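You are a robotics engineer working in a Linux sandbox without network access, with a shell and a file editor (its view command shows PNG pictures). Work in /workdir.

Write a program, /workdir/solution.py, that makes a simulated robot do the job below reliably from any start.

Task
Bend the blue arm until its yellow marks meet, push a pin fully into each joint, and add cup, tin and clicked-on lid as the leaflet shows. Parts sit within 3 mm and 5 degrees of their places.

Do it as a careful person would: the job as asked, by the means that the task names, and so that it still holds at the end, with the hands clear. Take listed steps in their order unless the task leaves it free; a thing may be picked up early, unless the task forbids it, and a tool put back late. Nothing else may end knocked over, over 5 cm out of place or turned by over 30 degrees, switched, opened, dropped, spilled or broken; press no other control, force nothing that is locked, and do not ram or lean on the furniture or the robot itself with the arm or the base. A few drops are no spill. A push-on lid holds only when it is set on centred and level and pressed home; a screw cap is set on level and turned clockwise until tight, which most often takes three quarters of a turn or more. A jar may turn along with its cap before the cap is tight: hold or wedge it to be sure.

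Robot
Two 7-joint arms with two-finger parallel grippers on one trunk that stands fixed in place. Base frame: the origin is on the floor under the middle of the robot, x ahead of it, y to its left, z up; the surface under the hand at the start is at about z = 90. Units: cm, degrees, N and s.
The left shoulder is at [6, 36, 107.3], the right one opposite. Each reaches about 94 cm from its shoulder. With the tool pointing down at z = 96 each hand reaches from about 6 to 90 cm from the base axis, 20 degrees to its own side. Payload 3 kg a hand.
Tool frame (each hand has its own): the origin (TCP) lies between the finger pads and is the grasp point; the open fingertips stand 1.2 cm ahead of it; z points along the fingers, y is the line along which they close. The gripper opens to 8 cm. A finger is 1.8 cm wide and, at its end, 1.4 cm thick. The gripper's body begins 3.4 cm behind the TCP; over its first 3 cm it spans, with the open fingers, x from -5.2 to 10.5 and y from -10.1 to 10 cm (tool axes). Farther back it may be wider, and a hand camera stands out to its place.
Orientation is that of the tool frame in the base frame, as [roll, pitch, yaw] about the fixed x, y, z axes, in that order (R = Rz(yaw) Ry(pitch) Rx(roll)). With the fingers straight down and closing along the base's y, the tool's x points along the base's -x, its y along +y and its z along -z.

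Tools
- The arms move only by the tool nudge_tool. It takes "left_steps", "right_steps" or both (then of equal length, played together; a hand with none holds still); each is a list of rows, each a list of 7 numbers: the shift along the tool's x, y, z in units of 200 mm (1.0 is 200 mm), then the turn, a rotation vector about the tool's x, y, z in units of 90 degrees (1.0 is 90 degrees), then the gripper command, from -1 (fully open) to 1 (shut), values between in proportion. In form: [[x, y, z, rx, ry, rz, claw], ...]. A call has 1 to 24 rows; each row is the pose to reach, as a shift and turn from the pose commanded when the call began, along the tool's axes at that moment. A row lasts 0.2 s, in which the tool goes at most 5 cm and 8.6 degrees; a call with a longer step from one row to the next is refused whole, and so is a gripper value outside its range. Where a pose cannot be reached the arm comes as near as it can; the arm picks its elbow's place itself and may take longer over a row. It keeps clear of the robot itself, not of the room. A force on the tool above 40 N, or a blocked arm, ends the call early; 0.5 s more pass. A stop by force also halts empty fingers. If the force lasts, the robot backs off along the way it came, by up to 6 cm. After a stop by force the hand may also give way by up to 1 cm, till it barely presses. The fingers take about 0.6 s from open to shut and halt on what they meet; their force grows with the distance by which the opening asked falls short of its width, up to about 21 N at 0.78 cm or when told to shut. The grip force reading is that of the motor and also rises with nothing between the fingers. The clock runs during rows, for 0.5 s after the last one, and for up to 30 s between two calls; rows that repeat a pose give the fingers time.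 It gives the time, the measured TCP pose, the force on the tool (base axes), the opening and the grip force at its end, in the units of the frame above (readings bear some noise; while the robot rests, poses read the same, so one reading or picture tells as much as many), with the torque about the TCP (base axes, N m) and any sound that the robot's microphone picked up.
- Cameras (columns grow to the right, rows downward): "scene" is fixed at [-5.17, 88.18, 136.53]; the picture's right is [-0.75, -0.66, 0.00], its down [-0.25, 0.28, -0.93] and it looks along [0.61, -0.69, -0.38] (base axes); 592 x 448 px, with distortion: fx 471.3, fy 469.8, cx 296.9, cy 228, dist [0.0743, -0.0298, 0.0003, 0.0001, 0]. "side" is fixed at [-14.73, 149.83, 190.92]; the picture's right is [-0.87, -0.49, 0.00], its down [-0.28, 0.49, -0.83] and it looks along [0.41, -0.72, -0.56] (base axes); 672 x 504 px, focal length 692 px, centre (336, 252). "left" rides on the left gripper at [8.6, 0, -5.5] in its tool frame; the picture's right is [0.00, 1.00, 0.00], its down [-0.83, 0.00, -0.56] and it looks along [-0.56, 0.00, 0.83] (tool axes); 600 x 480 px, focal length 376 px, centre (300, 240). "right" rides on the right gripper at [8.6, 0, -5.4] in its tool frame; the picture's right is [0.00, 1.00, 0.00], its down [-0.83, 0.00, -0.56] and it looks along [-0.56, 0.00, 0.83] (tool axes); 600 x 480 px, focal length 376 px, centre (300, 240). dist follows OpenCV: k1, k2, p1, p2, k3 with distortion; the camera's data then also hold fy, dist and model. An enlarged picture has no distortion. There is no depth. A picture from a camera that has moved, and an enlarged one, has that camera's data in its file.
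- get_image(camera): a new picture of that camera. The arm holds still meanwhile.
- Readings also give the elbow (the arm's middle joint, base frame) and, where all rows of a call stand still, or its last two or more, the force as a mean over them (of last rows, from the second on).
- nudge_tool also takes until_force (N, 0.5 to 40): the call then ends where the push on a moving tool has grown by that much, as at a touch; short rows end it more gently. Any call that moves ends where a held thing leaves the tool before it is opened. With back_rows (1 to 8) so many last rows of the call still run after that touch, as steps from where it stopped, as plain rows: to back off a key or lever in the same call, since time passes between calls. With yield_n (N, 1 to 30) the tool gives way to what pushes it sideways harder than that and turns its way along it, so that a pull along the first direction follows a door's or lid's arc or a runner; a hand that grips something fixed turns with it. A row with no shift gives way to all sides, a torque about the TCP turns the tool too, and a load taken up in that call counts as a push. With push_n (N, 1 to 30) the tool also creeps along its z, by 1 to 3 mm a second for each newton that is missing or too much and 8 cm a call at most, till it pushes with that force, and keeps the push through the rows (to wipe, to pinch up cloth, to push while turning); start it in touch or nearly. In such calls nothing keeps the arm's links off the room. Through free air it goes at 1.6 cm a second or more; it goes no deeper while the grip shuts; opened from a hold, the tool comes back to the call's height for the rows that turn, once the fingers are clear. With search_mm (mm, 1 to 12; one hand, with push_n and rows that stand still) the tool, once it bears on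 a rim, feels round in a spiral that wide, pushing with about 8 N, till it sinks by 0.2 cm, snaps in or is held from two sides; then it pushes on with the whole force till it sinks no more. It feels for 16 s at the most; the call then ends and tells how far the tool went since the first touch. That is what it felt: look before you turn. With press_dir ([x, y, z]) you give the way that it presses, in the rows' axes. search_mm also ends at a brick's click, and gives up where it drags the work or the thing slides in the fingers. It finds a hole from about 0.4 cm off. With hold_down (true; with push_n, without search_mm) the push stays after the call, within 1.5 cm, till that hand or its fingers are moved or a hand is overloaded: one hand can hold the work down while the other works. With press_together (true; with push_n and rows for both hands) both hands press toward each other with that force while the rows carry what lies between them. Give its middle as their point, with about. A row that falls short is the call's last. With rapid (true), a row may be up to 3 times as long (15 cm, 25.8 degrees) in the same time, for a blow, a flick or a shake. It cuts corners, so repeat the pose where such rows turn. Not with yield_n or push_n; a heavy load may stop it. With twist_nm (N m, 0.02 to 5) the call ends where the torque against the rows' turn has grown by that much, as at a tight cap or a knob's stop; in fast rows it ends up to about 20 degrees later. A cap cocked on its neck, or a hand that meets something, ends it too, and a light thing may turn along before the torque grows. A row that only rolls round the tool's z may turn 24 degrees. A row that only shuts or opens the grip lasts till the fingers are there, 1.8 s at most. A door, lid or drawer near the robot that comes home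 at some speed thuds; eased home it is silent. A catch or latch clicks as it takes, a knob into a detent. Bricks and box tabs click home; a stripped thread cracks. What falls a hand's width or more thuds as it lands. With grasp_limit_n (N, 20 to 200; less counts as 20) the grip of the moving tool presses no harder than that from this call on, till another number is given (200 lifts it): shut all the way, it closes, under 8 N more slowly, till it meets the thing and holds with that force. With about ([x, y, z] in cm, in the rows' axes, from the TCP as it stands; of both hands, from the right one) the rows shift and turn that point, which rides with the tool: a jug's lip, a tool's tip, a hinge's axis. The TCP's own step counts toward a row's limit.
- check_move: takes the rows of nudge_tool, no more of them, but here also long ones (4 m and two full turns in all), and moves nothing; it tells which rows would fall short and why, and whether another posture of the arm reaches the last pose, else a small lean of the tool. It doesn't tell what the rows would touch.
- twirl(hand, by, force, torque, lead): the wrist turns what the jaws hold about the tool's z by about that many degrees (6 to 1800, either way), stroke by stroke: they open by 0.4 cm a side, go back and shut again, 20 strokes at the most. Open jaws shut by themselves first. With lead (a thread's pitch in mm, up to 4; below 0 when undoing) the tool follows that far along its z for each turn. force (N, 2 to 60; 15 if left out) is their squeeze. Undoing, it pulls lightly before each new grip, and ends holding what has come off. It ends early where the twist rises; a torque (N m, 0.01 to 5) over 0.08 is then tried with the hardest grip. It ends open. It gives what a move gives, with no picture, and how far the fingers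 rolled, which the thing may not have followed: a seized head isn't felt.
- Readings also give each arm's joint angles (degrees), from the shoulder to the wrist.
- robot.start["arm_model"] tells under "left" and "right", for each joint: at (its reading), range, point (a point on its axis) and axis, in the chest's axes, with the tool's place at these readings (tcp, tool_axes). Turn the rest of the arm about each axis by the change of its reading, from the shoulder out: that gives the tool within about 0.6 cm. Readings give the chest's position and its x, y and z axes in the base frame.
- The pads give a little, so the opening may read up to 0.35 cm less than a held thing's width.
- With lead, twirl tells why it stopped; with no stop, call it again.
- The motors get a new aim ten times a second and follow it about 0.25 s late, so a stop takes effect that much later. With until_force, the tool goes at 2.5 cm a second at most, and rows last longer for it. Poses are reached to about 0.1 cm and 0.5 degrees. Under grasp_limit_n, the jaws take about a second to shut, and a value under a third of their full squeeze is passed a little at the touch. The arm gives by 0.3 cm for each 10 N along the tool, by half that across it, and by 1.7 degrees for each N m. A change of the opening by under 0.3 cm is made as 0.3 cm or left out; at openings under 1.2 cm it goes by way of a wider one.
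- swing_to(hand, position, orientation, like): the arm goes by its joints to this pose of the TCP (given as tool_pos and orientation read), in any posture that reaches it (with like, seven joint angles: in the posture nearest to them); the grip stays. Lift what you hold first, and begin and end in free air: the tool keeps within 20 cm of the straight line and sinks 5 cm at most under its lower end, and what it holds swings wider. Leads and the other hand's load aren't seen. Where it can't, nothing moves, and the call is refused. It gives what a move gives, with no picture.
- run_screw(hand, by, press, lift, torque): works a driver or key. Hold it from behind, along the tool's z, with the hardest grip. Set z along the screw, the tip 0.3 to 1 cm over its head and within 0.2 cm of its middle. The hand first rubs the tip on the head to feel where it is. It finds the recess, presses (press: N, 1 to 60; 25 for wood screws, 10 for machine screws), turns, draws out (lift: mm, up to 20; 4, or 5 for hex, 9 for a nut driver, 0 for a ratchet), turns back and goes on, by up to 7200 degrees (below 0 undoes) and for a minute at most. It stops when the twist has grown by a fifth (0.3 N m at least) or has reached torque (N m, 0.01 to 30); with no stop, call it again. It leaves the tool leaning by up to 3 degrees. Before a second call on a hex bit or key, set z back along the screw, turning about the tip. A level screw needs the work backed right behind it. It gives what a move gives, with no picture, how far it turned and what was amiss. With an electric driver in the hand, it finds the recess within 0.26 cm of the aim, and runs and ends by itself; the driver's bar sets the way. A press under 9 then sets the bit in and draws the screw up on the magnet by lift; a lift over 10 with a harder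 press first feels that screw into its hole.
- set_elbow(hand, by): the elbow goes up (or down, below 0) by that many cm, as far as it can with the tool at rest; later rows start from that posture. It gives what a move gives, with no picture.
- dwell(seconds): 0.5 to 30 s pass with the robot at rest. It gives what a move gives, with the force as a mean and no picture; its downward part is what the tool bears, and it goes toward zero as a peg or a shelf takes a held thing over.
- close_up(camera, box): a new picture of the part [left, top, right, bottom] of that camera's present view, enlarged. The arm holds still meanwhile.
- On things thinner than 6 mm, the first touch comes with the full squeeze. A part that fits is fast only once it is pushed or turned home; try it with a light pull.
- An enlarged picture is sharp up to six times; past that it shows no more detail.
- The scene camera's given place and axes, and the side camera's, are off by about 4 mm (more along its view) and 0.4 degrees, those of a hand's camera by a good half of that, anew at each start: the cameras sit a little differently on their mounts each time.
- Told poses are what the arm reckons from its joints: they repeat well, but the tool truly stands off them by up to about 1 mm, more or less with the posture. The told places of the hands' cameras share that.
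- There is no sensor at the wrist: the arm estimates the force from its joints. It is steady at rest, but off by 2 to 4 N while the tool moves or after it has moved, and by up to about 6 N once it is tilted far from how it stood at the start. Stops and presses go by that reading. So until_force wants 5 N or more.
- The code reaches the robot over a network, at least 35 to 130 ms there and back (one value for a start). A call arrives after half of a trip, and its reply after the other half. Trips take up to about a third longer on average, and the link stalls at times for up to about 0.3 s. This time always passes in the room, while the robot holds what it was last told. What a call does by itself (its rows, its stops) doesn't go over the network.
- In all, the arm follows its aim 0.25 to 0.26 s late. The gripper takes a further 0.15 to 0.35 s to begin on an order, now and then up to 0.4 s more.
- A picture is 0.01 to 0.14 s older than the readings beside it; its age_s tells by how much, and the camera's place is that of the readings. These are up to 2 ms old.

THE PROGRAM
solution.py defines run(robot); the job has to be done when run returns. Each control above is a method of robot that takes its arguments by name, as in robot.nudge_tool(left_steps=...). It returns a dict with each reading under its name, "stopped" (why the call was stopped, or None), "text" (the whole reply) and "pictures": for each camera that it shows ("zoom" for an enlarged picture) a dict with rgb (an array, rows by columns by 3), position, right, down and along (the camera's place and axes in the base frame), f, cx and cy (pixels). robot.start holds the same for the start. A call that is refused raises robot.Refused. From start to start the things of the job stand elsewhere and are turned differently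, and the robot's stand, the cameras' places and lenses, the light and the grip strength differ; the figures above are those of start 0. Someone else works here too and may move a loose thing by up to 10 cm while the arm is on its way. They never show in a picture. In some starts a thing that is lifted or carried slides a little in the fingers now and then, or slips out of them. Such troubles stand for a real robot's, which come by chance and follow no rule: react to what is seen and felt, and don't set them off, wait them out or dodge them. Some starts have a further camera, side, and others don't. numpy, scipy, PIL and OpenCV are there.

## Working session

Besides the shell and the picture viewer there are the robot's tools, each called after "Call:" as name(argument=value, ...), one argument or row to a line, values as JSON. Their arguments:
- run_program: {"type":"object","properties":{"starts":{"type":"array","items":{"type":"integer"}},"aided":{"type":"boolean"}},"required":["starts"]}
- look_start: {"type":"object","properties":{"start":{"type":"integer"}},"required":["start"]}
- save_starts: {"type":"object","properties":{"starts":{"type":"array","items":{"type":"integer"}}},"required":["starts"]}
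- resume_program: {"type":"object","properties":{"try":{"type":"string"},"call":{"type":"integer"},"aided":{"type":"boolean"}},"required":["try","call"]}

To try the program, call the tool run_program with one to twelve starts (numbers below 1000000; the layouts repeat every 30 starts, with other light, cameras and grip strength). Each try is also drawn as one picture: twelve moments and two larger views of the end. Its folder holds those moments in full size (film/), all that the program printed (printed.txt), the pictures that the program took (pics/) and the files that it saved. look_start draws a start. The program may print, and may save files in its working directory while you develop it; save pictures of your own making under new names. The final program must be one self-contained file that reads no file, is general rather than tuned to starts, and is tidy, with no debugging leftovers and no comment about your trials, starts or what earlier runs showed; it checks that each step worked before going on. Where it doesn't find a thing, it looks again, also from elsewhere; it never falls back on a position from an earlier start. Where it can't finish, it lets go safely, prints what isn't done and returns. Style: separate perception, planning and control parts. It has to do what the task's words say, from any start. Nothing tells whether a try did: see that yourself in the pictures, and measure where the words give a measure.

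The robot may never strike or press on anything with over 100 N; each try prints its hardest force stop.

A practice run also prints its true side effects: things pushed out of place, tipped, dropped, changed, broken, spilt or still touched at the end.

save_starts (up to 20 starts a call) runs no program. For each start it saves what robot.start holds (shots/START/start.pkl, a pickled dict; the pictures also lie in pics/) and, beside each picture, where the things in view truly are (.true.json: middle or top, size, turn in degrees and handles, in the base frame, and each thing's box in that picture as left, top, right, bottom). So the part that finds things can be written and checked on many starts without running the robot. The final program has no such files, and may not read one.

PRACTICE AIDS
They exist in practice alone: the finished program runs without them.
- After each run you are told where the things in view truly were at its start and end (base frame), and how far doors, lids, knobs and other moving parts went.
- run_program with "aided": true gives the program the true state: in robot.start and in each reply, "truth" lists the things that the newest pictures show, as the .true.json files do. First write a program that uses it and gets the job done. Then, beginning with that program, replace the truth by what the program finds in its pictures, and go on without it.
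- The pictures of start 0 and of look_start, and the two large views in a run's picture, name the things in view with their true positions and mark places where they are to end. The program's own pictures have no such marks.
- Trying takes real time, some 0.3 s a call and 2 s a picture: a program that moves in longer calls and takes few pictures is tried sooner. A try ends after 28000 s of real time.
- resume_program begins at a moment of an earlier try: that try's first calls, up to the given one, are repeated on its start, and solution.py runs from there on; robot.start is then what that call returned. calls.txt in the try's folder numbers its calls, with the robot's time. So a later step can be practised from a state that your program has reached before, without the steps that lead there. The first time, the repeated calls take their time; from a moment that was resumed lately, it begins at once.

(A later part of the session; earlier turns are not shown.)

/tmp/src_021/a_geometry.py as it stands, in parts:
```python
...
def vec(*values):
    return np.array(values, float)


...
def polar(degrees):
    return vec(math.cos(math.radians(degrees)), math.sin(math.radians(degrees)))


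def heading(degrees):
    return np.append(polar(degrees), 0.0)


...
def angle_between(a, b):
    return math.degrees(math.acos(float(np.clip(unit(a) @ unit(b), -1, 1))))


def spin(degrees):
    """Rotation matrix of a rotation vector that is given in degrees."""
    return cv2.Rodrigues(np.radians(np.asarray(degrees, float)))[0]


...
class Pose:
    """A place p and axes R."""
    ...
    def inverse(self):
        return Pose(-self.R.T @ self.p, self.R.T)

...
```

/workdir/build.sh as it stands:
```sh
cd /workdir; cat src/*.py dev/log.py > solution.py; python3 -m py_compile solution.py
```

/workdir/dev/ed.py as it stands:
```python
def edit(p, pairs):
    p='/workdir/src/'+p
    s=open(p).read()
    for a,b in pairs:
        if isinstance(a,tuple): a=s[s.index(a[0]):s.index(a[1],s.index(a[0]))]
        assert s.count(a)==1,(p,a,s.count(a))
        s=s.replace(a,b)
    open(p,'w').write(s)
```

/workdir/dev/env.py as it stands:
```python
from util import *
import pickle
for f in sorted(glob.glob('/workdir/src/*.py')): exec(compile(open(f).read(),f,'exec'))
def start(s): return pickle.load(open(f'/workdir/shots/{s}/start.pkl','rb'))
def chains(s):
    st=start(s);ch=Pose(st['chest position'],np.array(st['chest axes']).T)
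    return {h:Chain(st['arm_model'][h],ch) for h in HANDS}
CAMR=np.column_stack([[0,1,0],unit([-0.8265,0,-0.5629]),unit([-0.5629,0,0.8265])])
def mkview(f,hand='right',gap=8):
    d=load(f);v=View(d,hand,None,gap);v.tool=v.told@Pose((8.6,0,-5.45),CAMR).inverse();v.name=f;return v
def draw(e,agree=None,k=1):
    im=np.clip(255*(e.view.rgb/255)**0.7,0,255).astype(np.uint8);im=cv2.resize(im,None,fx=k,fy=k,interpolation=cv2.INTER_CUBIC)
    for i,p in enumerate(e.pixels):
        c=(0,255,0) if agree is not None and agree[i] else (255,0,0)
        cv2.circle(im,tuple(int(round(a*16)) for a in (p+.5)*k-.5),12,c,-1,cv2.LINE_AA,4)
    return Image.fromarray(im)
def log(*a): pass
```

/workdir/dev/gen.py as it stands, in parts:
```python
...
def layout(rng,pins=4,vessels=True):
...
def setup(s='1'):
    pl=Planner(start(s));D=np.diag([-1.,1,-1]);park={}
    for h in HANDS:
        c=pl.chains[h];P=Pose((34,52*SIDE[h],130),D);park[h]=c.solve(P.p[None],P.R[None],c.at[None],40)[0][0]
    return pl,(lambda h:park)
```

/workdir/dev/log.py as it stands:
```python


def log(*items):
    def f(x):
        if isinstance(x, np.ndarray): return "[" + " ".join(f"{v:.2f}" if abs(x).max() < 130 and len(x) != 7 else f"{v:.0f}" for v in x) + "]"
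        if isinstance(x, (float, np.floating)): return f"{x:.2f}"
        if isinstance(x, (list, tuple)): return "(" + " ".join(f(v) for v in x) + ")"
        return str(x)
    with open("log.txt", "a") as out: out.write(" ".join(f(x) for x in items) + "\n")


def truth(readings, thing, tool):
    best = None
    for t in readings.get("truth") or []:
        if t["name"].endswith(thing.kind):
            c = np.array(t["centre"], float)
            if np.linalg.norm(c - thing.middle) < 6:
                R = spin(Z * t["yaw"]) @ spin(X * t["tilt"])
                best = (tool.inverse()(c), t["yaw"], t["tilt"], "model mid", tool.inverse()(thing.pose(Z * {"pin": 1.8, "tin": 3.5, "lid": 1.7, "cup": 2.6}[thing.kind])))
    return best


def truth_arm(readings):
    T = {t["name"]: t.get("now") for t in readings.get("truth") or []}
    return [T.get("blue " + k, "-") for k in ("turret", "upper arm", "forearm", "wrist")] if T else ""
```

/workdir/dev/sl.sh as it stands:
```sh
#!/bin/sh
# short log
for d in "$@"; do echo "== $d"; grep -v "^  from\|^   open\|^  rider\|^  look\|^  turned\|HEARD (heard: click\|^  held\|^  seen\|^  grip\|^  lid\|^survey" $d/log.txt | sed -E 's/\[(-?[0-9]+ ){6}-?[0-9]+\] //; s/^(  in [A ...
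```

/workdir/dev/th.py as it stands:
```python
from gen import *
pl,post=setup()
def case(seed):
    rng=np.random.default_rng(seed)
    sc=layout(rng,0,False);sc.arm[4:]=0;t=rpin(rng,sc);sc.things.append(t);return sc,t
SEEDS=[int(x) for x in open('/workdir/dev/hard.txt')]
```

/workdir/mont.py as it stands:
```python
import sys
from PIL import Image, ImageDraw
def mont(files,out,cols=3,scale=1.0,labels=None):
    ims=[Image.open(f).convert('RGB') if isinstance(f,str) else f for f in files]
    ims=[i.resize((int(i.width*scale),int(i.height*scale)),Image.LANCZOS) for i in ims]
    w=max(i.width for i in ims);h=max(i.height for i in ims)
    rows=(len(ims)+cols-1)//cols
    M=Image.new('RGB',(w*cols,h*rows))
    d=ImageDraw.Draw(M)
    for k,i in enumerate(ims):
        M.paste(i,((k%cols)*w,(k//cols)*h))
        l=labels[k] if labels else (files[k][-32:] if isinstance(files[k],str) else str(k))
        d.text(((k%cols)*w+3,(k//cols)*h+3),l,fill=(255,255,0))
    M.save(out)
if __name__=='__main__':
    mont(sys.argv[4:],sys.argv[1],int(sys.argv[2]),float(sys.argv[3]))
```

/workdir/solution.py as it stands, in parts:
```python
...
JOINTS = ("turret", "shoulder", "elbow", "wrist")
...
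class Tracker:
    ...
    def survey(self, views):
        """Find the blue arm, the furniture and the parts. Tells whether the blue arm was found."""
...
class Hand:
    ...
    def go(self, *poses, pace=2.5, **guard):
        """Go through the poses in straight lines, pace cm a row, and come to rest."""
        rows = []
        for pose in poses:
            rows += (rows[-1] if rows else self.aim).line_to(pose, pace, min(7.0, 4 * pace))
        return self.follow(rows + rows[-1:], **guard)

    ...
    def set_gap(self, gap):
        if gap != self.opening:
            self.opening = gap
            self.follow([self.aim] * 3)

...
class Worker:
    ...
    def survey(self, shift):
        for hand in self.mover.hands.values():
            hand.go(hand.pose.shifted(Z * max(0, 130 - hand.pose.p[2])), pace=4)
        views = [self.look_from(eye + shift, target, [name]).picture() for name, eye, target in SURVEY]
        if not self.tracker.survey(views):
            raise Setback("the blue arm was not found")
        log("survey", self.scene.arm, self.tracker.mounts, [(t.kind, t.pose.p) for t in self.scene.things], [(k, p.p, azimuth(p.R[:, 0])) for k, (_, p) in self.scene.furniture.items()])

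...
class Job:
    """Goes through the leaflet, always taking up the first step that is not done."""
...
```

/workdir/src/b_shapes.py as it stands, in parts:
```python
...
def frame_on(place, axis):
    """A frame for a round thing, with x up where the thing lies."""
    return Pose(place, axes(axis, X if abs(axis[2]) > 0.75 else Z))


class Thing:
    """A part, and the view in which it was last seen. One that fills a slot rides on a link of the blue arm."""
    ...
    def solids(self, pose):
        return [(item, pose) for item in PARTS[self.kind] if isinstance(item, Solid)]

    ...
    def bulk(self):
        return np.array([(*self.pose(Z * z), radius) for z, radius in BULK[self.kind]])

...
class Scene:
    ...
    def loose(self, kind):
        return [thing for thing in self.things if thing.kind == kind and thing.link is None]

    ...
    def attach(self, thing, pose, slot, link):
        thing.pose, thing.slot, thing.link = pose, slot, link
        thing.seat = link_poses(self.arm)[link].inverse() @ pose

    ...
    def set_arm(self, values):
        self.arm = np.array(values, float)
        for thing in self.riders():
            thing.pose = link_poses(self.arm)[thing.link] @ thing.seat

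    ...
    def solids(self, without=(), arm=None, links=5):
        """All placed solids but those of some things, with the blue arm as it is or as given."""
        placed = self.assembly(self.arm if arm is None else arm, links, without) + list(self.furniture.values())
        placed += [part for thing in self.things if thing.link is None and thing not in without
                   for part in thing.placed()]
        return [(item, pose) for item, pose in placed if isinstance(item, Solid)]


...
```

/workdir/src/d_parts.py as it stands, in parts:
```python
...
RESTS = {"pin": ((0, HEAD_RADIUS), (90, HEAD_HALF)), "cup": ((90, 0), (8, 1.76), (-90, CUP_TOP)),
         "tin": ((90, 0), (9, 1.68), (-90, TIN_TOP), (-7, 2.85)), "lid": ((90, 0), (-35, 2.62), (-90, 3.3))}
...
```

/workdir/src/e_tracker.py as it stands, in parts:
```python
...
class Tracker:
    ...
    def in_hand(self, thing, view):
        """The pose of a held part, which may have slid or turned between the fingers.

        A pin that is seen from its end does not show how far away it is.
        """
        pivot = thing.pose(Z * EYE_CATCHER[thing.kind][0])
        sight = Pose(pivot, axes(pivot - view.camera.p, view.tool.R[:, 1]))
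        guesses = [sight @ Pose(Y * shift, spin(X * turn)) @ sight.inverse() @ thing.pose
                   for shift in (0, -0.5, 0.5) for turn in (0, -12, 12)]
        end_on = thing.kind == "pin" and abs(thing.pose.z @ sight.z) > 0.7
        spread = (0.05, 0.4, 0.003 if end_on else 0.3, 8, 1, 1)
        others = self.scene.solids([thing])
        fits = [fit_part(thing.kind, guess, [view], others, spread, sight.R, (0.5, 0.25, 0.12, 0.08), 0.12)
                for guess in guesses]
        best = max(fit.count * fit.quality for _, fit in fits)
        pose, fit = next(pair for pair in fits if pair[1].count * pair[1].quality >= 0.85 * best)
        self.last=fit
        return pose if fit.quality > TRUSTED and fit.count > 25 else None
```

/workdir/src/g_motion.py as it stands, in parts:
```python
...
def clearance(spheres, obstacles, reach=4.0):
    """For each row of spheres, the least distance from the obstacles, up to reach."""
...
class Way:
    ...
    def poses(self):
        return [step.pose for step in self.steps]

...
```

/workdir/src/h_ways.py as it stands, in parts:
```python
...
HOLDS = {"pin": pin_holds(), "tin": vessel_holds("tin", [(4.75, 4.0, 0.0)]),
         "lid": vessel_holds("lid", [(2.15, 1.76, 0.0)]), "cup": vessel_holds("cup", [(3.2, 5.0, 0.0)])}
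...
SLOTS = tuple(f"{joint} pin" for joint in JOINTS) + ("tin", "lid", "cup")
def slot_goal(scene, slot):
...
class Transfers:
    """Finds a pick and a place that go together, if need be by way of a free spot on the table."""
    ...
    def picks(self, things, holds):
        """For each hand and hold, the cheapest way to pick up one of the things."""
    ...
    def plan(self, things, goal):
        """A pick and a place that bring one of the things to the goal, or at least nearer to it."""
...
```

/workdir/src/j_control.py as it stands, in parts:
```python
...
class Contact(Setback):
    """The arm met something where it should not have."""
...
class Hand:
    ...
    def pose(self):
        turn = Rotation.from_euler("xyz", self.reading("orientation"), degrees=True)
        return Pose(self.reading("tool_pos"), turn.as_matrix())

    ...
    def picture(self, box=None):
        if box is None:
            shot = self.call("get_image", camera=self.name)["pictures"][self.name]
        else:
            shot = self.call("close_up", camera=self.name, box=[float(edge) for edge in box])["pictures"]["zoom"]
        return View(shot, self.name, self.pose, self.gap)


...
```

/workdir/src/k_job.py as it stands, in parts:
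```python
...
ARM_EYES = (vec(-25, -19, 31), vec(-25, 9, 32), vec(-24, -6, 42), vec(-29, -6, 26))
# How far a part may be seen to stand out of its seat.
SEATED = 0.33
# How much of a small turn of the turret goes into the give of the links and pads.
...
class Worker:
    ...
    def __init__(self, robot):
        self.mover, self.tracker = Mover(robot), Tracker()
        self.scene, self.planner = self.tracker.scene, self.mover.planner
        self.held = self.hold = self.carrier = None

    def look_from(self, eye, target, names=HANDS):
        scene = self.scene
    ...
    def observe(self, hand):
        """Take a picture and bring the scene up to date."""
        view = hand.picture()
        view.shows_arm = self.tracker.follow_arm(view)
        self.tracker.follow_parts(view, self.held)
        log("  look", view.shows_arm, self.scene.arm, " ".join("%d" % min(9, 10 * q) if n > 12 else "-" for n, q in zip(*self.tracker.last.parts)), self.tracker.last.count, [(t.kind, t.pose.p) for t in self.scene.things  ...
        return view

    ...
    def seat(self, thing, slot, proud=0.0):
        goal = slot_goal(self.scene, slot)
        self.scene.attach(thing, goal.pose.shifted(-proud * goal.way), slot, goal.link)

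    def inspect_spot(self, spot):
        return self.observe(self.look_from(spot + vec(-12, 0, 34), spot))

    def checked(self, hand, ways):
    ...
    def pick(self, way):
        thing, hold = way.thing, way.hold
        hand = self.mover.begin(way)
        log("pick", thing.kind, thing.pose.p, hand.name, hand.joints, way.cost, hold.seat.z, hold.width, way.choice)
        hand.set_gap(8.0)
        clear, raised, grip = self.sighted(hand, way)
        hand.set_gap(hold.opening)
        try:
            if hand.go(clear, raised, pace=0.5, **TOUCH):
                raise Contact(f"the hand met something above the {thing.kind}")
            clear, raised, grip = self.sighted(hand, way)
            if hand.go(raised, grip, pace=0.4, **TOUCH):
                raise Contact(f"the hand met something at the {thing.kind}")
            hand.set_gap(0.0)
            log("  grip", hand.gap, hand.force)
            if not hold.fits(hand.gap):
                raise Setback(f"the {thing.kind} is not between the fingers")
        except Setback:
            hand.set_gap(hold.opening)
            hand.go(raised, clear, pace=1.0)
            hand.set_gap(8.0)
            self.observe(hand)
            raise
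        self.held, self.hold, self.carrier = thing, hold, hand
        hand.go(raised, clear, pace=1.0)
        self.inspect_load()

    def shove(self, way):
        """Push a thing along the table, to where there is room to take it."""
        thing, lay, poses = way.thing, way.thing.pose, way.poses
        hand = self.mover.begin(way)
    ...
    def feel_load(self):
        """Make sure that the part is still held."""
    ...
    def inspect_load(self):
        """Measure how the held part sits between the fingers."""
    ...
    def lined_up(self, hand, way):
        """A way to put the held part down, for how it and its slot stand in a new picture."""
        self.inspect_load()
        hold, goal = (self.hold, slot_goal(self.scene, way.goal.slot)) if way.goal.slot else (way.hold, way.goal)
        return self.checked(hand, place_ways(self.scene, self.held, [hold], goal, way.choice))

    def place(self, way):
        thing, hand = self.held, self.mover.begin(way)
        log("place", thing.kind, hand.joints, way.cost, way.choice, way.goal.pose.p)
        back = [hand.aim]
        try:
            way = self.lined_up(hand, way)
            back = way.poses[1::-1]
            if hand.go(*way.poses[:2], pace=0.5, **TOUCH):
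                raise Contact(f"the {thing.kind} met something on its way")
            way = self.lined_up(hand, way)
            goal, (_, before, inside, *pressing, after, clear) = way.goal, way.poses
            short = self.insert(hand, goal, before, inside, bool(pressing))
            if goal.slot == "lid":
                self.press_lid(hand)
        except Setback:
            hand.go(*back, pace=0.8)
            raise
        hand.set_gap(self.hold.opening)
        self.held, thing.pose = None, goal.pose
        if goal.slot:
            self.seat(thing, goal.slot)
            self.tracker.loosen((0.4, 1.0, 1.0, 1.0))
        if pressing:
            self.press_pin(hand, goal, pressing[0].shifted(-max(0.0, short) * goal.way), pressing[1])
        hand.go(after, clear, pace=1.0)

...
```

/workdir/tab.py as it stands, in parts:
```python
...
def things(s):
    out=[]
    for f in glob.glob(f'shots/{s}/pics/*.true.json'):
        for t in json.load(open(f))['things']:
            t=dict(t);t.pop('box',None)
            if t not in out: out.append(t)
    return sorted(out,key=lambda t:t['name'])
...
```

View /tmp/m.png

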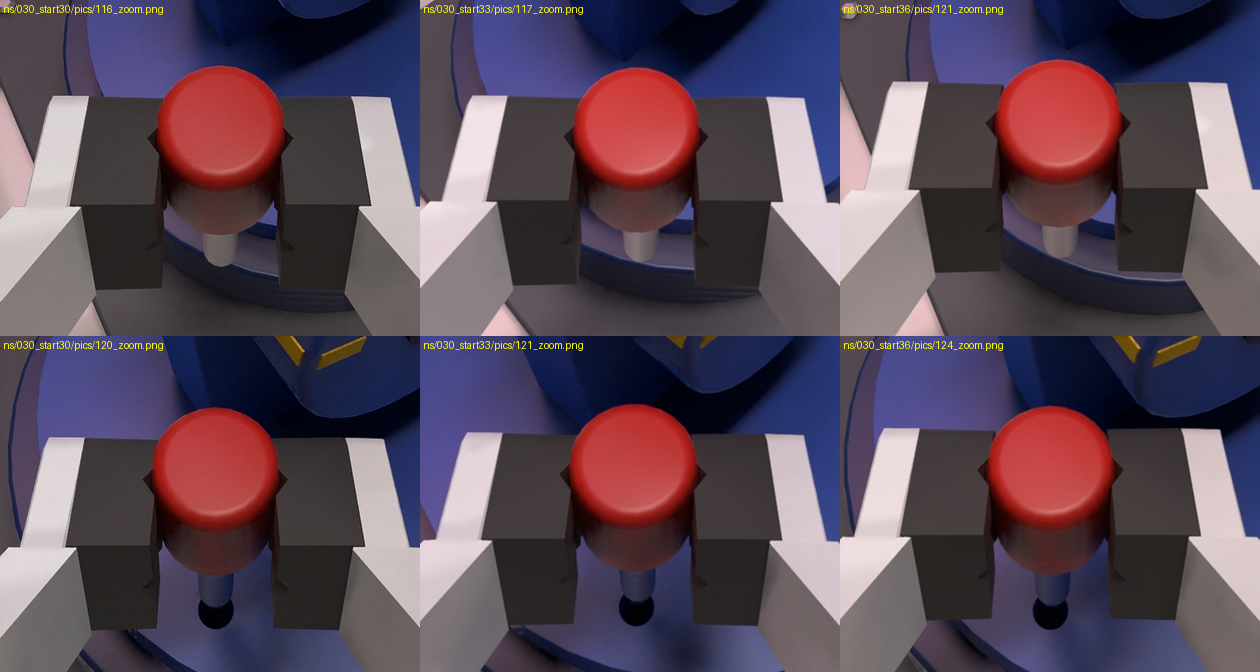

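```bash
cd /workdir/dev; python3 - <<'E'
from ed import edit
edit('k_job.py',[('''        """A way to put the held part down, for how it and its slot stand in a new picture."""
        self.inspect_load()
''','''        """A way to put the held part down, for how it and its slot were last seen to stand."""
'''),
('''        try:
            way = self.lined_up(hand, way)
            back = way.poses[1::-1]
''','''        try:
            self.inspect_load()
            way = self.lined_up(hand, way)
            back = way.poses[1::-1]
'''),
('''                raise Contact(f"the {thing.kind} met something on its way")
            way = self.lined_up(hand, way)
''','''                raise Contact(f"the {thing.kind} met something on its way")
            self.feel_load()
            self.observe(hand)
            way = self.lined_up(hand, way)
''')])
edit('e_tracker.py',[('''        guesses = [sight @ Pose(Y * shift, spin(X * turn)) @ sight.inverse() @ thing.pose
                   for shift in (0, -0.5, 0.5) for turn in (0, -12, 12)]
''','''        slips = [*itertools.product((0, -0.5, 0.5), (0, -12, 12)), *itertools.product((0,), (-25, 25, -38, 38))]
        guesses = [sight @ Pose(Y * shift, spin(X * turn)) @ sight.inverse() @ thing.pose for shift, turn in slips]
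''')])
E
cd ..; grep -h "^  held" runs/0{28,29,30}*/log.txt | python3 -c "
import sys,re,numpy as np
rows=[]
for l in sys.stdin:
    v=re.findall(r'\[([^\]]*)\]',l);q=float(l.split()[1])
    if len(v)==4:
        p,z,t,_=[np.array(x.split(),float) for x in v]
        if np.linalg.norm(p)<2.2:
            m=p+1.8*z;rows.append((q,np.linalg.norm(m-t),abs((m-t)[2]),l.strip()))
print(len(rows));a=np.array([r[:3] for r in rows]);print(np.percentile(a,[5,25,50,75,95],axis=0))
for r in sorted(rows,key=lambda r:-r[1])[:14]: print('%.2f'%r[1],r[3][:110])
"
```

```text
277
[[0.87       0.05543857 0.0076    ]
 [0.97       0.10176443 0.024     ]
 [0.99       0.14777009 0.054     ]
 [1.         0.20307634 0.104     ]
 [1.         0.30295203 0.1764    ]]
3.51 held 0.60 54 ([0.00 0.05 0.63] [-1.00 0.00 -0.08]) true ([1.71 0.02 0.60] 94.00 93 model mid [-1.80 0.01 0.41]
3.46 held 0.54 44 ([0.03 0.04 0.67] [-0.99 0.04 -0.14]) true ([1.70 0.04 0.59] 92.00 93 model mid [-1.79 0.05 0.48]
3.38 held 0.79 66 ([-0.01 0.02 0.62] [-0.99 -0.01 -0.12]) true ([1.58 0.01 0.59] -48.00 90 model mid [-1.80 0.00 0.
1.55 held 0.60 50 ([-0.08 -0.11 0.58] [-1.00 -0.01 -0.07]) true ([-1.24 -0.02 1.86] 49.00 64 model mid [-1.72 -0.11
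0.53 held 0.88 98 ([-0.45 -0.07 0.92] [0.82 0.00 0.57]) true ([1.48 0.05 1.71] -90.00 89 model mid [1.44 -0.00 1.66
0.47 held 0.86 96 ([-0.42 -0.03 0.96] [0.82 0.00 0.57]) true ([1.44 0.05 1.72] -90.00 94 model mid [1.03 -0.06 1.94
0.37 held 0.99 77 ([0.29 0.07 0.44] [-0.96 0.00 -0.28]) true ([-1.71 0.05 0.18] -136.00 90 model mid [-1.40 -0.00 0
0.35 held 1.00 76 ([0.01 0.08 0.70] [-0.99 -0.02 0.11]) true ([-1.62 -0.03 1.21] 38.00 90 model mid [-1.70 0.00 1.1
0.33 held 0.99 119 ([0.15 0.13 0.65] [0.98 0.00 0.20]) true ([1.67 0.03 1.21] -89.00 88 model mid [1.78 0.13 1.09])
0.33 held 1.00 112 ([-0.14 -0.12 0.66] [0.89 -0.00 0.45]) true ([1.32 0.14 1.61] 89.00 89 model mid [1.39 -0.11 1.5
0.32 held 0.88 114 ([-0.33 -1.84 0.74] [0.04 1.00 0.06]) true ([0.01 -0.00 0.68] 6.00 96 model mid [0.14 0.19 0.76]
0.31 held 0.98 110 ([-0.20 -0.10 0.71] [0.88 -0.00 0.47]) true ([1.25 0.17 1.62] 88.00 88 model mid [1.50 -0.12 1.5
0.30 held 0.94 66 ([0.00 -0.03 0.69] [-0.99 -0.02 0.14]) true ([-1.56 -0.07 1.15] -47.00 90 model mid [-1.70 0.00 1
0.30 held 0.98 127 ([0.01 1.89 0.92] [-0.00 -1.00 0.00]) true ([0.15 -0.17 0.85] -174.00 92 model mid [0.00 0.00 0.
```

```bash
cd /workdir; python3 - <<'E'
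import re,glob,numpy as np
rows=[]
for f in sorted(glob.glob('runs/02[4-9]*/log.txt')+glob.glob('runs/030*/log.txt')):
    first=None;kind=None
    for l in open(f):
        if l.startswith('pick'): kind=l.split()[1];first=None
        if l.startswith('  held') and kind=='pin':
            v=re.findall(r'\[([^\]]*)\]',l)
            if len(v)==4:
                p,z,t,m0=[np.array(x.split(),float) for x in v]
                if first is None: first=m0
                s=p-np.array((8.6,0,-5.45));s/=np.linalg.norm(s)
                m=p+1.8*z
                if np.linalg.norm(m-t)<1: rows.append((abs(z@s)>0.7,(m-t)@s,(first-t)@s,float(l.split()[1]),f[5:16]))
a=np.array([r[:4] for r in rows],float);np.set_printoptions(precision=2,suppress=True)
for e in (0,1):
    m=a[:,0]==e;print(e,m.sum(),'est err',np.percentile(a[m,1],[0,5,25,50,75,95,100]),'nominal err',np.percentile(a[m,2],[0,5,25,50,75,95,100]))
print([(round(r[1],2),round(r[2],2),r[3],r[4]) for r in rows if not r[0] and max(abs(r[1]),abs(r[2]))>0.25])
E
```

```text
0 78 est err [-0.36 -0.23 -0.14 -0.    0.16  0.3   0.51] nominal err [-0.16 -0.09 -0.02  0.02  0.07  0.18  0.22]
1 205 est err [-0.44 -0.1  -0.    0.06  0.11  0.19  0.24] nominal err [-0.16 -0.06  0.01  0.07  0.13  0.2   0.25]
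[(np.float64(0.27), np.float64(-0.03), 0.88, '028_start5/'), (np.float64(0.25), np.float64(0.11), 0.95, '028_start5/'), (np.float64(-0.28), np.float64(0.06), 1.0, '028_start6/'), (np.float64(0.51), np.float64(-0.02), 0.9, '029_start33'), (np.float64(0.32), np.float64(0.06), 0.88, '029_start34'), (np.float64(0.51), np.float64(0.04), 0.88, '029_start39'), (np.float64(0.47), np.float64(-0.0), 0.86, '029_start39'), (np.float64(-0.31), np.float64(-0.04), 0.99, '030_start31'), (np.float64(0.29), np.float64(0.08), 0.96, '030_start35'), (np.float64(-0.36), np.float64(0.09), 0.99, '030_start36')]
```

```bash
cd /workdir/dev; python3 - <<'E'
from ed import edit
edit('e_tracker.py',[('''        A pin that is seen from its end does not show how far away it is.
''','''        A pin is too small to show how far away it is.
'''),('''        end_on = thing.kind == "pin" and abs(thing.pose.z @ sight.z) > 0.7
        spread = (0.05, 0.4, 0.003 if end_on else 0.3, 8, 1, 1)
''','''        spread = (0.05, 0.4, 0.003 if thing.kind == "pin" else 0.3, 8, 1, 1)
''')])
E
cd ..; grep -h -B8 "no longer free" runs/0{28,29,30}*/log.txt | grep "^pick\|^place\|^bend\|^repress\|open\|SETBACK" | cut -c1-120; sh build.sh; cat dev/th4.py; cat dev/hard.txt | head -30
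```

```text
pick pin [63.70 16.14 90.80] left [-1 12 21 113 -5 56 -73] 3.66 [-0.00 -1.00 -0.00] 5.40 (0 0)
   open False 0.00
SETBACK the way is no longer free
pick cup [66.82 -41.21 90.00] right [2 -0 -1 140 42 -1 -41] 3.79 [-0.66 -0.00 -0.75] 5.00 (180 1)
   open True 0.08
   open True inf
SETBACK the way is no longer free
pick cup [66.80 -41.04 90.00] right [6 -0 -5 140 40 -1 -39] 4.03 [-0.66 -0.00 -0.75] 5.00 (180 1)
   open True 0.04
   open True inf
SETBACK the way is no longer free
pick pin [48.18 7.63 90.80] right [20 15 28 110 -8 57 -77] 2.50 [-1.00 -0.00 -0.00] 1.60 (0 0)
   open False 0.00
SETBACK the way is no longer free
pick pin [48.12 7.57 90.80] right [31 13 16 110 -4 57 -79] 3.43 [-1.00 -0.00 -0.00] 1.60 (0 0)
   open True 0.00
   open False 0.00
SETBACK the way is no longer free
pick pin [62.79 37.47 90.80] left [6 7 -8 119 1 54 -136] 4.05 [-1.00 -0.00 -0.00] 1.60 (0 0)
   open False 0.00
   open False 0.00
SETBACK the way is no longer free
from th import *
from tab import things
exec(open('/workdir/dev/tscene.py').read())
def real(s,xy):
    sc=truth_scene(things(s));sc.arm[4:]=0
    t=min(sc.loose('pin'),key=lambda t:np.linalg.norm(t.middle[:2]-xy));sc.things=[t];return sc,t
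cases=[('r6',*real('6',(73.6,-0.4))),('r0',*real('0',(59.4,33.7)))]+[(s,*case(s)) for s in SEEDS]
cases=[c for c in cases if (c[2].middle-c[1].arm[:3])[1]>-7]
tot=collections.Counter()
for s,sc,t in cases[int(sys.argv[1])::2]:
    tr=Transfers(pl,sc,post);t0=time.time();txt=f"{s} {(t.pose(Z*1.8)-sc.arm[:3])[:2].round(0)} {round(azimuth(t.pose.z))}";ok=False
    for k in range(4):
        w=tr.shove(t)
        if not w: txt+=' none';break
        txt+=f' {w.hand[0]} {w.choice[:2].round(0)} {w.cost:.1f}';t.pose=t.pose.shifted(w.choice)
        if tr.picks([t],HOLDS['pin']): ok=True;break
    tot[ok]+=1
    print(txt,'OK' if ok else 'FAIL','%.0fs'%(time.time()-t0),flush=True)
print(tot)
21
82
97
104
120
158
164
170
194
200
203
216
233
272
274
280
285
287
294
309
394
420
426
435
436
462
468
478
501
519
```

```bash
cd /workdir/dev; cat > tv2.py <<'E'
from gen import *
pl,post=setup()
for seed in range(int(sys.argv[1]),int(sys.argv[2])):
    rng=np.random.default_rng(seed);sc=layout(rng,0);sc.set_arm(np.r_[sc.arm[:4],0,0,0,0])
    for s in SLOTS[:4]:
        t=Thing('pin',slot_goal(sc,s).pose);sc.things.append(t);g=slot_goal(sc,s);sc.attach(t,g.pose,s,g.link)
    slot,rest=(('tin',1),('tin',3),('cup',1),('lid',1),('cup',2),('tin',2))[seed%6];tr=Transfers(pl,sc,post)
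    for s in ('tin','lid','cup')[:('tin','lid','cup').index(slot)]:
        g=slot_goal(sc,s);sc.attach(sc.loose(s)[0],g.pose,s,g.link)
    t=sc.loose(slot)[0];rise,h=RESTS[slot][rest]
    while True:
        az=rng.uniform(0,360)
        t.pose=frame_on(sc.arm[:3]+vec(rng.uniform(-22,8),rng.uniform(-45,-22),h),heading(az)*polar(rise)[0]+Z*polar(rise)[1])
        if clearance(t.bulk(),sc.solids([t]))>0.5: break
    txt=f'{seed} {slot} {rise} az {az:.0f} rel {(t.pose.p-sc.arm[:3])[:2].round(0)}';t0=time.time()
    for k in range(4):
        pair=tr.plan([t],slot_goal(sc,slot))
        if pair is None:
            txt+=' NONE picks %d'%len(tr.picks([t],HOLDS[slot]));break
        else:
            txt+=' %s %.1f+%.1f lean %.0f'%('in' if pair[1].goal.slot else 'table',pair[0].cost,pair[1].cost,angle_between(-pair[0].hold.seat.z,Z))
            if pair[1].goal.slot: break
            t.pose=pair[1].goal.pose
    print(txt,'%.0fs'%(time.time()-t0),flush=True)
E
(timeout 550 python3 tv2.py 0 18 > /tmp/a.txt &  timeout 550 python3 tv2.py 18 36 > /tmp/b.txt; wait); cat /tmp/a.txt /tmp/b.txt | sort -k2,3
```

```text
10 cup -90 az 297 rel [-12. -32.] NONE picks 0 1s
16 cup -90 az 67 rel [ -1. -41.] NONE picks 0 1s
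22 cup -90 az 219 rel [-20. -34.] NONE picks 0 2s
28 cup -90 az 119 rel [  3. -26.] NONE picks 0 1s
34 cup -90 az 313 rel [  8. -24.] NONE picks 0 1s
4 cup -90 az 325 rel [ -8. -35.] NONE picks 0 1s
14 cup 8 az 108 rel [ -8. -24.] NONE picks 0 1s
2 cup 8 az 202 rel [-17. -35.] in 4.5+2.2 lean 46 1s
20 cup 8 az 230 rel [-14. -38.] in 4.4+2.2 lean 41 1s
26 cup 8 az 198 rel [  3. -37.] in 4.2+2.9 lean 65 1s
32 cup 8 az 216 rel [  5. -36.] in 3.8+2.5 lean 41 1s
8 cup 8 az 87 rel [-14. -41.] in 4.4+3.0 lean 65 1s
15 lid -35 az 200 rel [  6. -45.] NONE picks 0 2s
21 lid -35 az 71 rel [ -2. -22.] NONE picks 0 2s
27 lid -35 az 145 rel [-17. -25.] NONE picks 0 2s
3 lid -35 az 141 rel [ -6. -35.] NONE picks 0 2s
33 lid -35 az 123 rel [-22. -27.] NONE picks 0 2s
9 lid -35 az 2 rel [  3. -22.] NONE picks 0 2s
1 tin -7 az 271 rel [ -6. -37.] NONE picks 0 2s
13 tin -7 az 103 rel [  2. -43.] in 3.3+2.4 lean 90 1s
19 tin -7 az 32 rel [  1. -34.] NONE picks 0 1s
25 tin -7 az 127 rel [  2. -42.] NONE picks 0 1s
31 tin -7 az 213 rel [  8. -29.] in 2.8+2.2 lean 46 1s
7 tin -7 az 109 rel [-14. -39.] in 3.2+2.5 lean 90 2s
11 tin -90 az 133 rel [ -7. -30.] NONE picks 0 1s
17 tin -90 az 359 rel [  3. -44.] NONE picks 0 1s
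23 tin -90 az 149 rel [-12. -44.] NONE picks 0 2s
29 tin -90 az 354 rel [  4. -30.] NONE picks 0 1s
35 tin -90 az 293 rel [-17. -22.] NONE picks 0 1s
5 tin -90 az 235 rel [-15. -35.] NONE picks 0 1s
0 tin 9 az 309 rel [-21. -28.] in 1.9+2.0 lean 41 2s
12 tin 9 az 1 rel [ -6. -43.] in 2.9+2.0 lean 46 1s
18 tin 9 az 320 rel [  6. -44.] in 2.4+1.9 lean 65 1s
24 tin 9 az 256 rel [-10. -23.] in 3.1+1.9 lean 41 2s
30 tin 9 az 141 rel [ -8. -27.] in 2.2+1.9 lean 41 1s
6 tin 9 az 3 rel [  7. -26.] in 3.0+1.9 lean 65 2s
```

```bash
cd /workdir; grep -c "slipped" runs/*/printed.txt | grep -v ":0"; for d in $(grep -l "slipped" runs/*/printed.txt | xargs -n1 dirname); do echo == $d; grep -B7 -A3 "slipped" $d/log.txt | grep -v "look\|open" | cut -c1-110 | head -14; done; ls runs | grep -c "^0[12]"; grep -l "thud" runs/*/log.txt
```

```text
runs/028_start0/printed.txt:1
runs/028_start5/printed.txt:1
== runs/028_start0
  seen True [64.11 45.86 90.80] [-0.10 -0.99 0.00]
  seen True [64.14 45.88 90.80] [-0.01 -1.00 0.00]
  grip 5.34 [0.80 -1.90 -1.40]
SETBACK the pin slipped out of the fingers
  from left [47.49 33.86 124.80] [1 -4 1 106 0 93 2] 0.39
shove pin [59.33 31.90 90.80] left [3 -2 1 130 -13 44 -32] 4.83 [3.81 1.21 0.00] 8.00 [0.15 0.15 -0.98]
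== runs/028_start5
  seen True [40.59 12.82 90.80] [-0.26 -0.96 0.00]
  grip 1.48 [-1.00 -1.20 1.10]
  held 1.00 59 ([0.03 -0.04 0.72] [-0.97 0.00 0.25]) true ([-1.57 0.05 1.13] 163.00 90 model mid [-1.70 -0.00 
  HEARD (heard: thud)
SETBACK a swing was stopped: stopped (left hand): the held thing left the tool; the commanded pose is now the 
SETBACK the pin slipped out of the fingers
  from right [30.63 -8.13 120.03] [42 -31 2 138 -19 58 53] 0.60
  rider elbow pin 0.54 0.98 63
54
runs/028_start5/log.txt
runs/029_start30/log.txt
```

```bash
cd /workdir; sh dev/sl.sh runs/030_start37 | cut -c1-250; ls runs/030_start37/pics/*zoom.png | xargs -n1 basename | paste -sd' '; cat dev/s_see.py | head -30
```

```text
== runs/030_start37
bend 0 left bend 1 left bend 2 right bend 3 right
pick pin [40.37 30.45 90.80] right 0.79 [-0.97 -0.00 0.26] 1.60 (0 0) place pin 1.90 (225 1 1.00) [60.68 8.20 95.86] in False 0.00 pressed True 0.08
pick pin [46.14 4.48 90.80] right 1.11 [-0.97 -0.00 0.26] 1.60 (0 0) place pin 1.87 (330 0 1.50) [60.53 3.83 102.36] in False 0.09 pressed True 0.23
pick pin [61.94 39.68 90.80] left 2.66 [1.00 0.00 0.00] 1.60 (0 0) place pin 1.72 (0 0 1.00) [60.57 -1.76 118.23] in False 0.03 pressed True -0.01
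shove pin [63.70 16.15 90.80] left 3.29 [-10.89 -1.58 0.00] 8.00 [-0.20 0.05 -0.98] shoved False [-11.47 -1.66 0.00] [0.70 -0.90 -0.40]
pick pin [54.57 17.06 90.80] right 2.41 [-1.00 -0.00 -0.00] 1.60 (0 0) place pin 4.89 (30 0 2.00) [60.76 -10.45 106.70] in False 0.03 pressed True -0.07
pick tin [60.28 -25.98 90.00] right 0.46 [-0.00 -0.00 -1.00] 4.00 (225 0) place tin 1.64 (225 0 0.00) [62.73 -16.91 101.18] in False 0.01
pick lid [70.81 -32.02 90.00] right 0.97 [-0.34 -0.00 -0.94] 1.76 (210 0) SETBACK the lid is not where it was
pick lid [74.60 -40.14 90.00] right 0.38 [-0.00 -0.00 -1.00] 1.76 (210 0) place lid 2.72 (225 0 0.30) [62.71 -17.08 107.34] in False 0.03 HEARD (heard: snap) bend 1 left bend 2 right bend 3 right
pick cup [66.76 -41.10 90.00] right 3.68 [-0.66 -0.00 -0.75] 5.00 (210 1) place cup 2.67 (165 1 0.00) [57.80 -10.04 90.75] in False 0.01
104_zoom.png 109_zoom.png 112_zoom.png 145_zoom.png 148_zoom.png 152_zoom.png 177_zoom.png 181_zoom.png 184_zoom.png 226_zoom.png 230_zoom.png 233_zoom.png 256_zoom.png 260_zoom.png 263_zoom.png 294_zoom.png 297_zoom.png 300_zoom.png 371_zoom.png 377_zoom.png 380_zoom.png


def run(robot):
    mover = Mover(robot)
    import pickle
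    out = []
    for name in HANDS:
        hand = mover.hands[name]; other = OTHER[name]
        eye, target = vec(38, -26 * SIDE[name], 140), vec(38, 24 * SIDE[name], 138)
        mover.park(name, UNKNOWN)
        way = mover.cheapest([look_ways(eye, target, UNKNOWN)], [other], 60, 4)
        print(way.joints, way.steps[0].pose.p)
        try: mover.swing(other, way.joints, way.steps[0])
        except Setback as e: print(e)
        mover.parked[other], keep = mover.hands[other].joints, mover.parked[other]
        for yaw in (0, 90, 180, -90):
            P = Pose((38, 24 * SIDE[name], 126), spin(Z * yaw) @ axes(-Z, -X))
            way = mover.cheapest([[Way([Step(P, 8.0, [])], 0)]], [name])
            if way is None: continue
            try: mover.swing(name, way.joints, Step(P, 8.0, UNKNOWN))
            except Setback as e: print(e)
            shot = robot.get_image(camera=other)["pictures"][other]
            out.append((name, yaw, hand.pose.p, hand.pose.R, hand.joints, shot))
        mover.parked[other] = keep
    pickle.dump(out, open("hands.pkl", "wb"))
```

```bash
cd /workdir; cat > dev/s_drop.py <<'E'


def run(robot):
    job = Job(robot); w = job.worker
    w.survey(np.zeros(3))
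    job.scene.things = [t for t in job.scene.things if t.kind != "pin"]
    for slot in SLOTS[:4]:
        t = Thing("pin", slot_goal(job.scene, slot).pose); job.scene.things.append(t); w.seat(t, slot)
    job.corrections.update({j: 2 for j in JOINTS})
    done, real = set(), w.place
    def place(way):
        kind = w.held.kind
        if kind in done: return real(way)
        done.add(kind); hand = w.carrier
        turn = {"tin": 65, "lid": 25, "cup": -75}[kind]
        hand.go(Pose(hand.aim.p + vec(-6, -4, 2), hand.aim.R))
        hand.go(hand.aim @ Pose(R=spin(Y * -abs(turn) * (1 if kind != "cup" else -1))))
        hand.set_gap(8.0); log("DROPPED", kind)
        w.feel_load()
    w.place = place
    job.run()
E
cat src/*.py dev/log.py dev/s_drop.py > solution.py; sed -n 240,252p runs/030_start37/calls.txt
```

```text
240 558.6 s get_image
241 569.2 s nudge_tool
242 570.9 s nudge_tool
243 571.1 s get_image
244 577.7 s swing_to
245 577.9 s get_image
246 580.4 s nudge_tool
247 584.4 s nudge_tool
248 584.6 s get_image
249 587.7 s nudge_tool
250 589.3 s nudge_tool
251 592.4 s nudge_tool
252 592.5 s get_image
```

Call:
resume_program(
  try="030_start37",
  call=245,
  aided=true,
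)

```text
start 37: the program ran to its end; ended at 1381 s after 142 calls; force stops 0; side effects: none; picture: runs/031_start37/film.png
truly, at the start (base frame, cm): red locking pin middle [46.7, 6.1, 90.8], turned -21.0 degrees; red locking pin middle [61.9, 16.4, 90.8], turned 80.0 degrees; red locking pin middle [60.4, 40.9, 90.8], turned 69.0 degrees; red locking pin middle [41.7, 31.5, 90.8], turned -53.0 degrees; small shaker tin middle [60.2, -25.8, 93.5], turned -130.0 degrees; small orange cup middle [66.8, -41.0, 92.6], turned -48.0 degrees; small shaker lid middle [70.8, -31.9, 91.7], turned -55.0 degrees; blue forearm middle [74.1, -12.6, 108.7], turned to -60.0 degrees (shut -90.0, open 15.0); blue wrist middle [75.9, -20.6, 105.1], turned to 45.0 degrees (shut -45.0, open 75.0); pin holder middle [62.0, 26.0, 92.0], turned -81.0 degrees; blue upper arm middle [65.6, -2.6, 105.8], turned to 30.0 degrees (shut -30.0, open 45.0); leaflet middle [83.1, 28.0, 103.3], turned -81.0 degrees; blue turret middle [64.0, 3.8, 96.9], turned to 30.0 degrees (shut -45.0, open 60.0)
truly, at the end (base frame, cm): red locking pin middle [62.2, 3.8, 102.4], turned -90.0 degrees; red locking pin middle [62.4, -10.3, 106.7], turned -88.0 degrees; red locking pin middle [62.3, -1.9, 118.2], turned -89.0 degrees; red locking pin middle [60.5, 8.2, 94.1], turned 47.0 degrees; small shaker tin middle [62.5, -17.0, 104.7], turned -132.0 degrees; small orange cup middle [66.8, -41.0, 92.6], turned -48.0 degrees; small shaker lid middle [74.6, -40.1, 91.7], turned -56.0 degrees
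truly, parts that move: blue forearm turns from -90 (shut) to 15 (open) degrees: -60 at the start, -60 to 0.6 on the way, 0.6 at the end; blue wrist turns from -45 (shut) to 75 (open) degrees: 45 at the start, -0.5 to 45.1 on the way, 0.1 at the end; blue upper arm turns from -30 (shut) to 45 (open) degrees: 30 at the start, 0.3 to 30.3 on the way, 0.5 at the end; blue turret turns from -45 (shut) to 60 (open) degrees: 30 at the start, -0.1 to 30.2 on the way, 1 at the end
Tin: no tin is to be seen.
Tin: no tin is to be seen.
Tin: there is no way to bring the tin to its place.
Tin: there is no way to bring the tin to its place.
Tin: there is no way to bring the tin to its place.
Tin: there is no way to bring the tin to its place.
Tin: there is no way to bring the tin to its place.
Tin: there is no way to bring the tin to its place.
Tin: there is no way to bring the tin to its place.
Tin: there is no way to bring the tin to its place.
Tin: there is no way to bring the tin to its place.
Tin: there is no way to bring the tin to its place.
Tin: there is no way to bring the tin to its place.
Tin: there is no way to bring the tin to its place.
Tin: there is no way to bring the tin to its place.
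Tin: there is no way to bring the tin to its place.
Tin: there is no way to bring the tin to its place.
Tin: there is no way to bring the tin to its place.
Tin: there is no way to bring the tin to its place.
Tin: there is no way to bring the tin to its place.
Not done: tin, lid, cup.
```

```bash
cd /workdir; grep -v "^  look.*()" runs/031_start37/log.txt | cut -c1-200 | sed -n '7,60p' | grep -v "^  from" | head -20; grep -c "^  from" runs/031_start37/log.txt; grep "^  from" runs/031_start37/log.txt | tail -2; grep -n "close_up" runs/030_start37/calls.txt | sed -n '12,14p'
```

```text
survey [63.54 3.59 90.01 0.05 1.02 0.59 0.63 0.83] [0.09 -0.09 0.38 -0.11 -0.07 0.09 0.24 -0.18 -0.14 -0.04 0.05 0.06] ((cup [66.86 -40.97 90.00]) (lid [74.63 -40.00 90.00])) ((holder [62.00 26.50 90.
SETBACK no tin is to be seen
SETBACK no tin is to be seen
SETBACK there is no way to bring the tin to its place
SETBACK there is no way to bring the tin to its place
SETBACK there is no way to bring the tin to its place
SETBACK there is no way to bring the tin to its place
SETBACK there is no way to bring the tin to its place
SETBACK there is no way to bring the tin to its place
SETBACK there is no way to bring the tin to its place
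SETBACK there is no way to bring the tin to its place
SETBACK there is no way to bring the tin to its place
SETBACK there is no way to bring the tin to its place
SETBACK there is no way to bring the tin to its place
53
  from right [63.85 -9.18 128.56] [8 28 6 65 30 97 56] 1.91
  from right [63.85 -9.18 128.56] [8 28 6 65 30 97 56] 1.91
197:197 461.5 s close_up
218:218 507.3 s close_up
222:222 514.5 s close_up
```

```bash
cd /workdir; ls runs/031_start37/pics/*.png | tail -24 | head -6; python3 mont.py /tmp/m.png 2 0.8 $(ls runs/031_start37/pics/*.png | tail -21 | head -4)
```

```text
runs/031_start37/pics/385_left.png
runs/031_start37/pics/388_left.png
runs/031_start37/pics/392_left.png
runs/031_start37/pics/396_right.png
runs/031_start37/pics/399_right.png
runs/031_start37/pics/402_left.png
```

View /tmp/m.png

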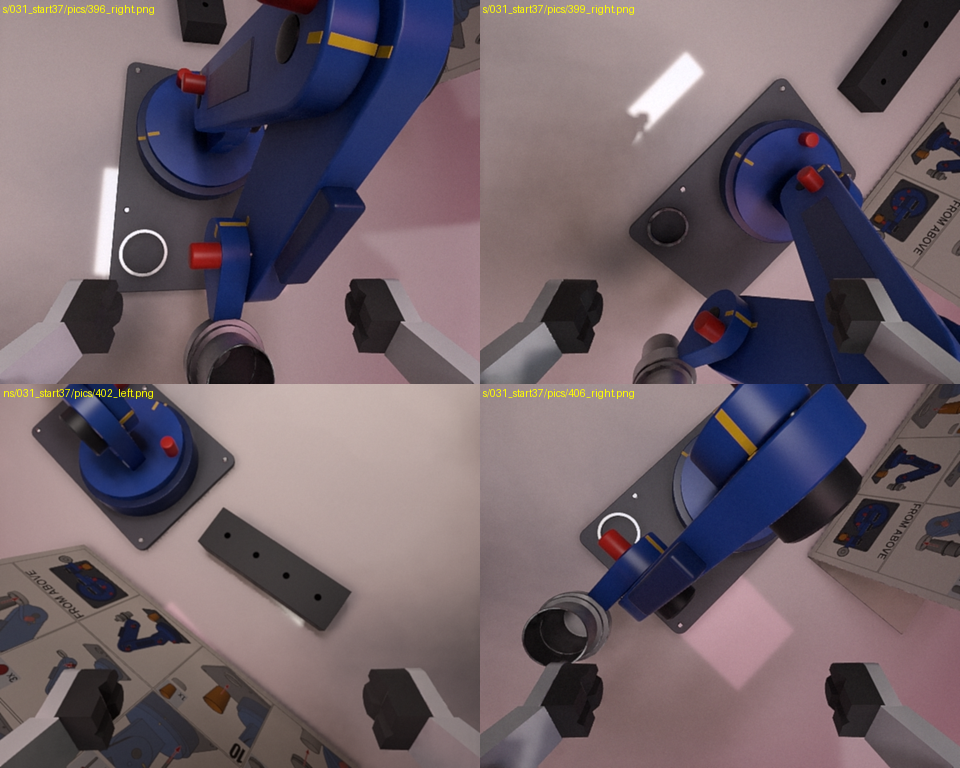

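```bash
cd /workdir/dev; python3 - <<'E'
from ed import edit
edit('k_job.py',[('''        return self.observe(self.look_from(spot + vec(-12, 0, 34), spot))
''','''        return self.observe(self.look_from(spot + next(self.spot_eyes), spot))
'''),('''        self.held = self.hold = self.carrier = None
''','''        self.held = self.hold = self.carrier = None
        self.spot_eyes = itertools.cycle(SPOT_EYES)
'''),('''# How far a part may be seen to stand out of its seat.
''','''# Places from which it looks at a spot on the table, relative to the spot; each look takes the next one.
SPOT_EYES = (vec(-12, 0, 34), vec(-15, 9, 31), vec(-6, -3, 35), vec(-15, -9, 31), vec(-8, 5, 35))
# How far a part may be seen to stand out of its seat.
''')])
E
cd ..; cat src/*.py dev/log.py dev/s_drop.py > solution.py; sed -n 197,218p runs/030_start37/calls.txt | paste -sd' '
```

```text
197 461.5 s close_up 198 464.0 s nudge_tool 199 467.5 s nudge_tool 200 468.9 s nudge_tool 201 471.0 s nudge_tool 202 472.6 s nudge_tool 203 478.4 s nudge_tool 204 480.0 s nudge_tool 205 482.2 s nudge_tool 206 483.9 s swing_to 207 485.7 s nudge_tool 208 485.8 s get_image 209 491.9 s swing_to 210 492.0 s get_image 211 494.4 s nudge_tool 212 498.4 s nudge_tool 213 498.6 s get_image 214 501.6 s nudge_tool 215 503.4 s nudge_tool 216 506.5 s nudge_tool 217 506.6 s get_image 218 507.3 s close_up
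```

Call:
resume_program(
  try="030_start37",
  call=208,
  aided=true,
)

```text
start 37: the program ran to its end; ended at 1725 s after 466 calls; force stops 0; side effects: none; picture: runs/032_start37/film.png
truly, at the start (base frame, cm): red locking pin middle [46.7, 6.1, 90.8], turned -21.0 degrees; red locking pin middle [61.9, 16.4, 90.8], turned 80.0 degrees; red locking pin middle [60.4, 40.9, 90.8], turned 69.0 degrees; red locking pin middle [41.7, 31.5, 90.8], turned -53.0 degrees; small shaker tin middle [60.2, -25.8, 93.5], turned -130.0 degrees; small orange cup middle [66.8, -41.0, 92.6], turned -48.0 degrees; small shaker lid middle [70.8, -31.9, 91.7], turned -55.0 degrees; blue forearm middle [74.1, -12.6, 108.7], turned to -60.0 degrees (shut -90.0, open 15.0); blue wrist middle [75.9, -20.6, 105.1], turned to 45.0 degrees (shut -45.0, open 75.0); pin holder middle [62.0, 26.0, 92.0], turned -81.0 degrees; blue upper arm middle [65.6, -2.6, 105.8], turned to 30.0 degrees (shut -30.0, open 45.0); leaflet middle [83.1, 28.0, 103.3], turned -81.0 degrees; blue turret middle [64.0, 3.8, 96.9], turned to 30.0 degrees (shut -45.0, open 60.0)
truly, at the end (base frame, cm): 
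truly, parts that move: blue forearm turns from -90 (shut) to 15 (open) degrees: -60 at the start, -60 to 4.5 on the way, 0.3 at the end; blue wrist turns from -45 (shut) to 75 (open) degrees: 45 at the start, -0.7 to 45.1 on the way, -0.6 at the end; blue upper arm turns from -30 (shut) to 45 (open) degrees: 30 at the start, -0.1 to 30.3 on the way, 0.1 at the end; blue turret turns from -45 (shut) to 60 (open) degrees: 30 at the start, -0.1 to 30.2 on the way, 0.9 at the end
Tin: the tin slipped out of the fingers.
Tin: the way is no longer free.
Tin: the tin is not between the fingers.
Lid: the lid slipped out of the fingers.
Cup: the cup slipped out of the fingers.
Cup: the cup is not where it was.
Cup: the cup is not where it was.
Not done: cup.
```

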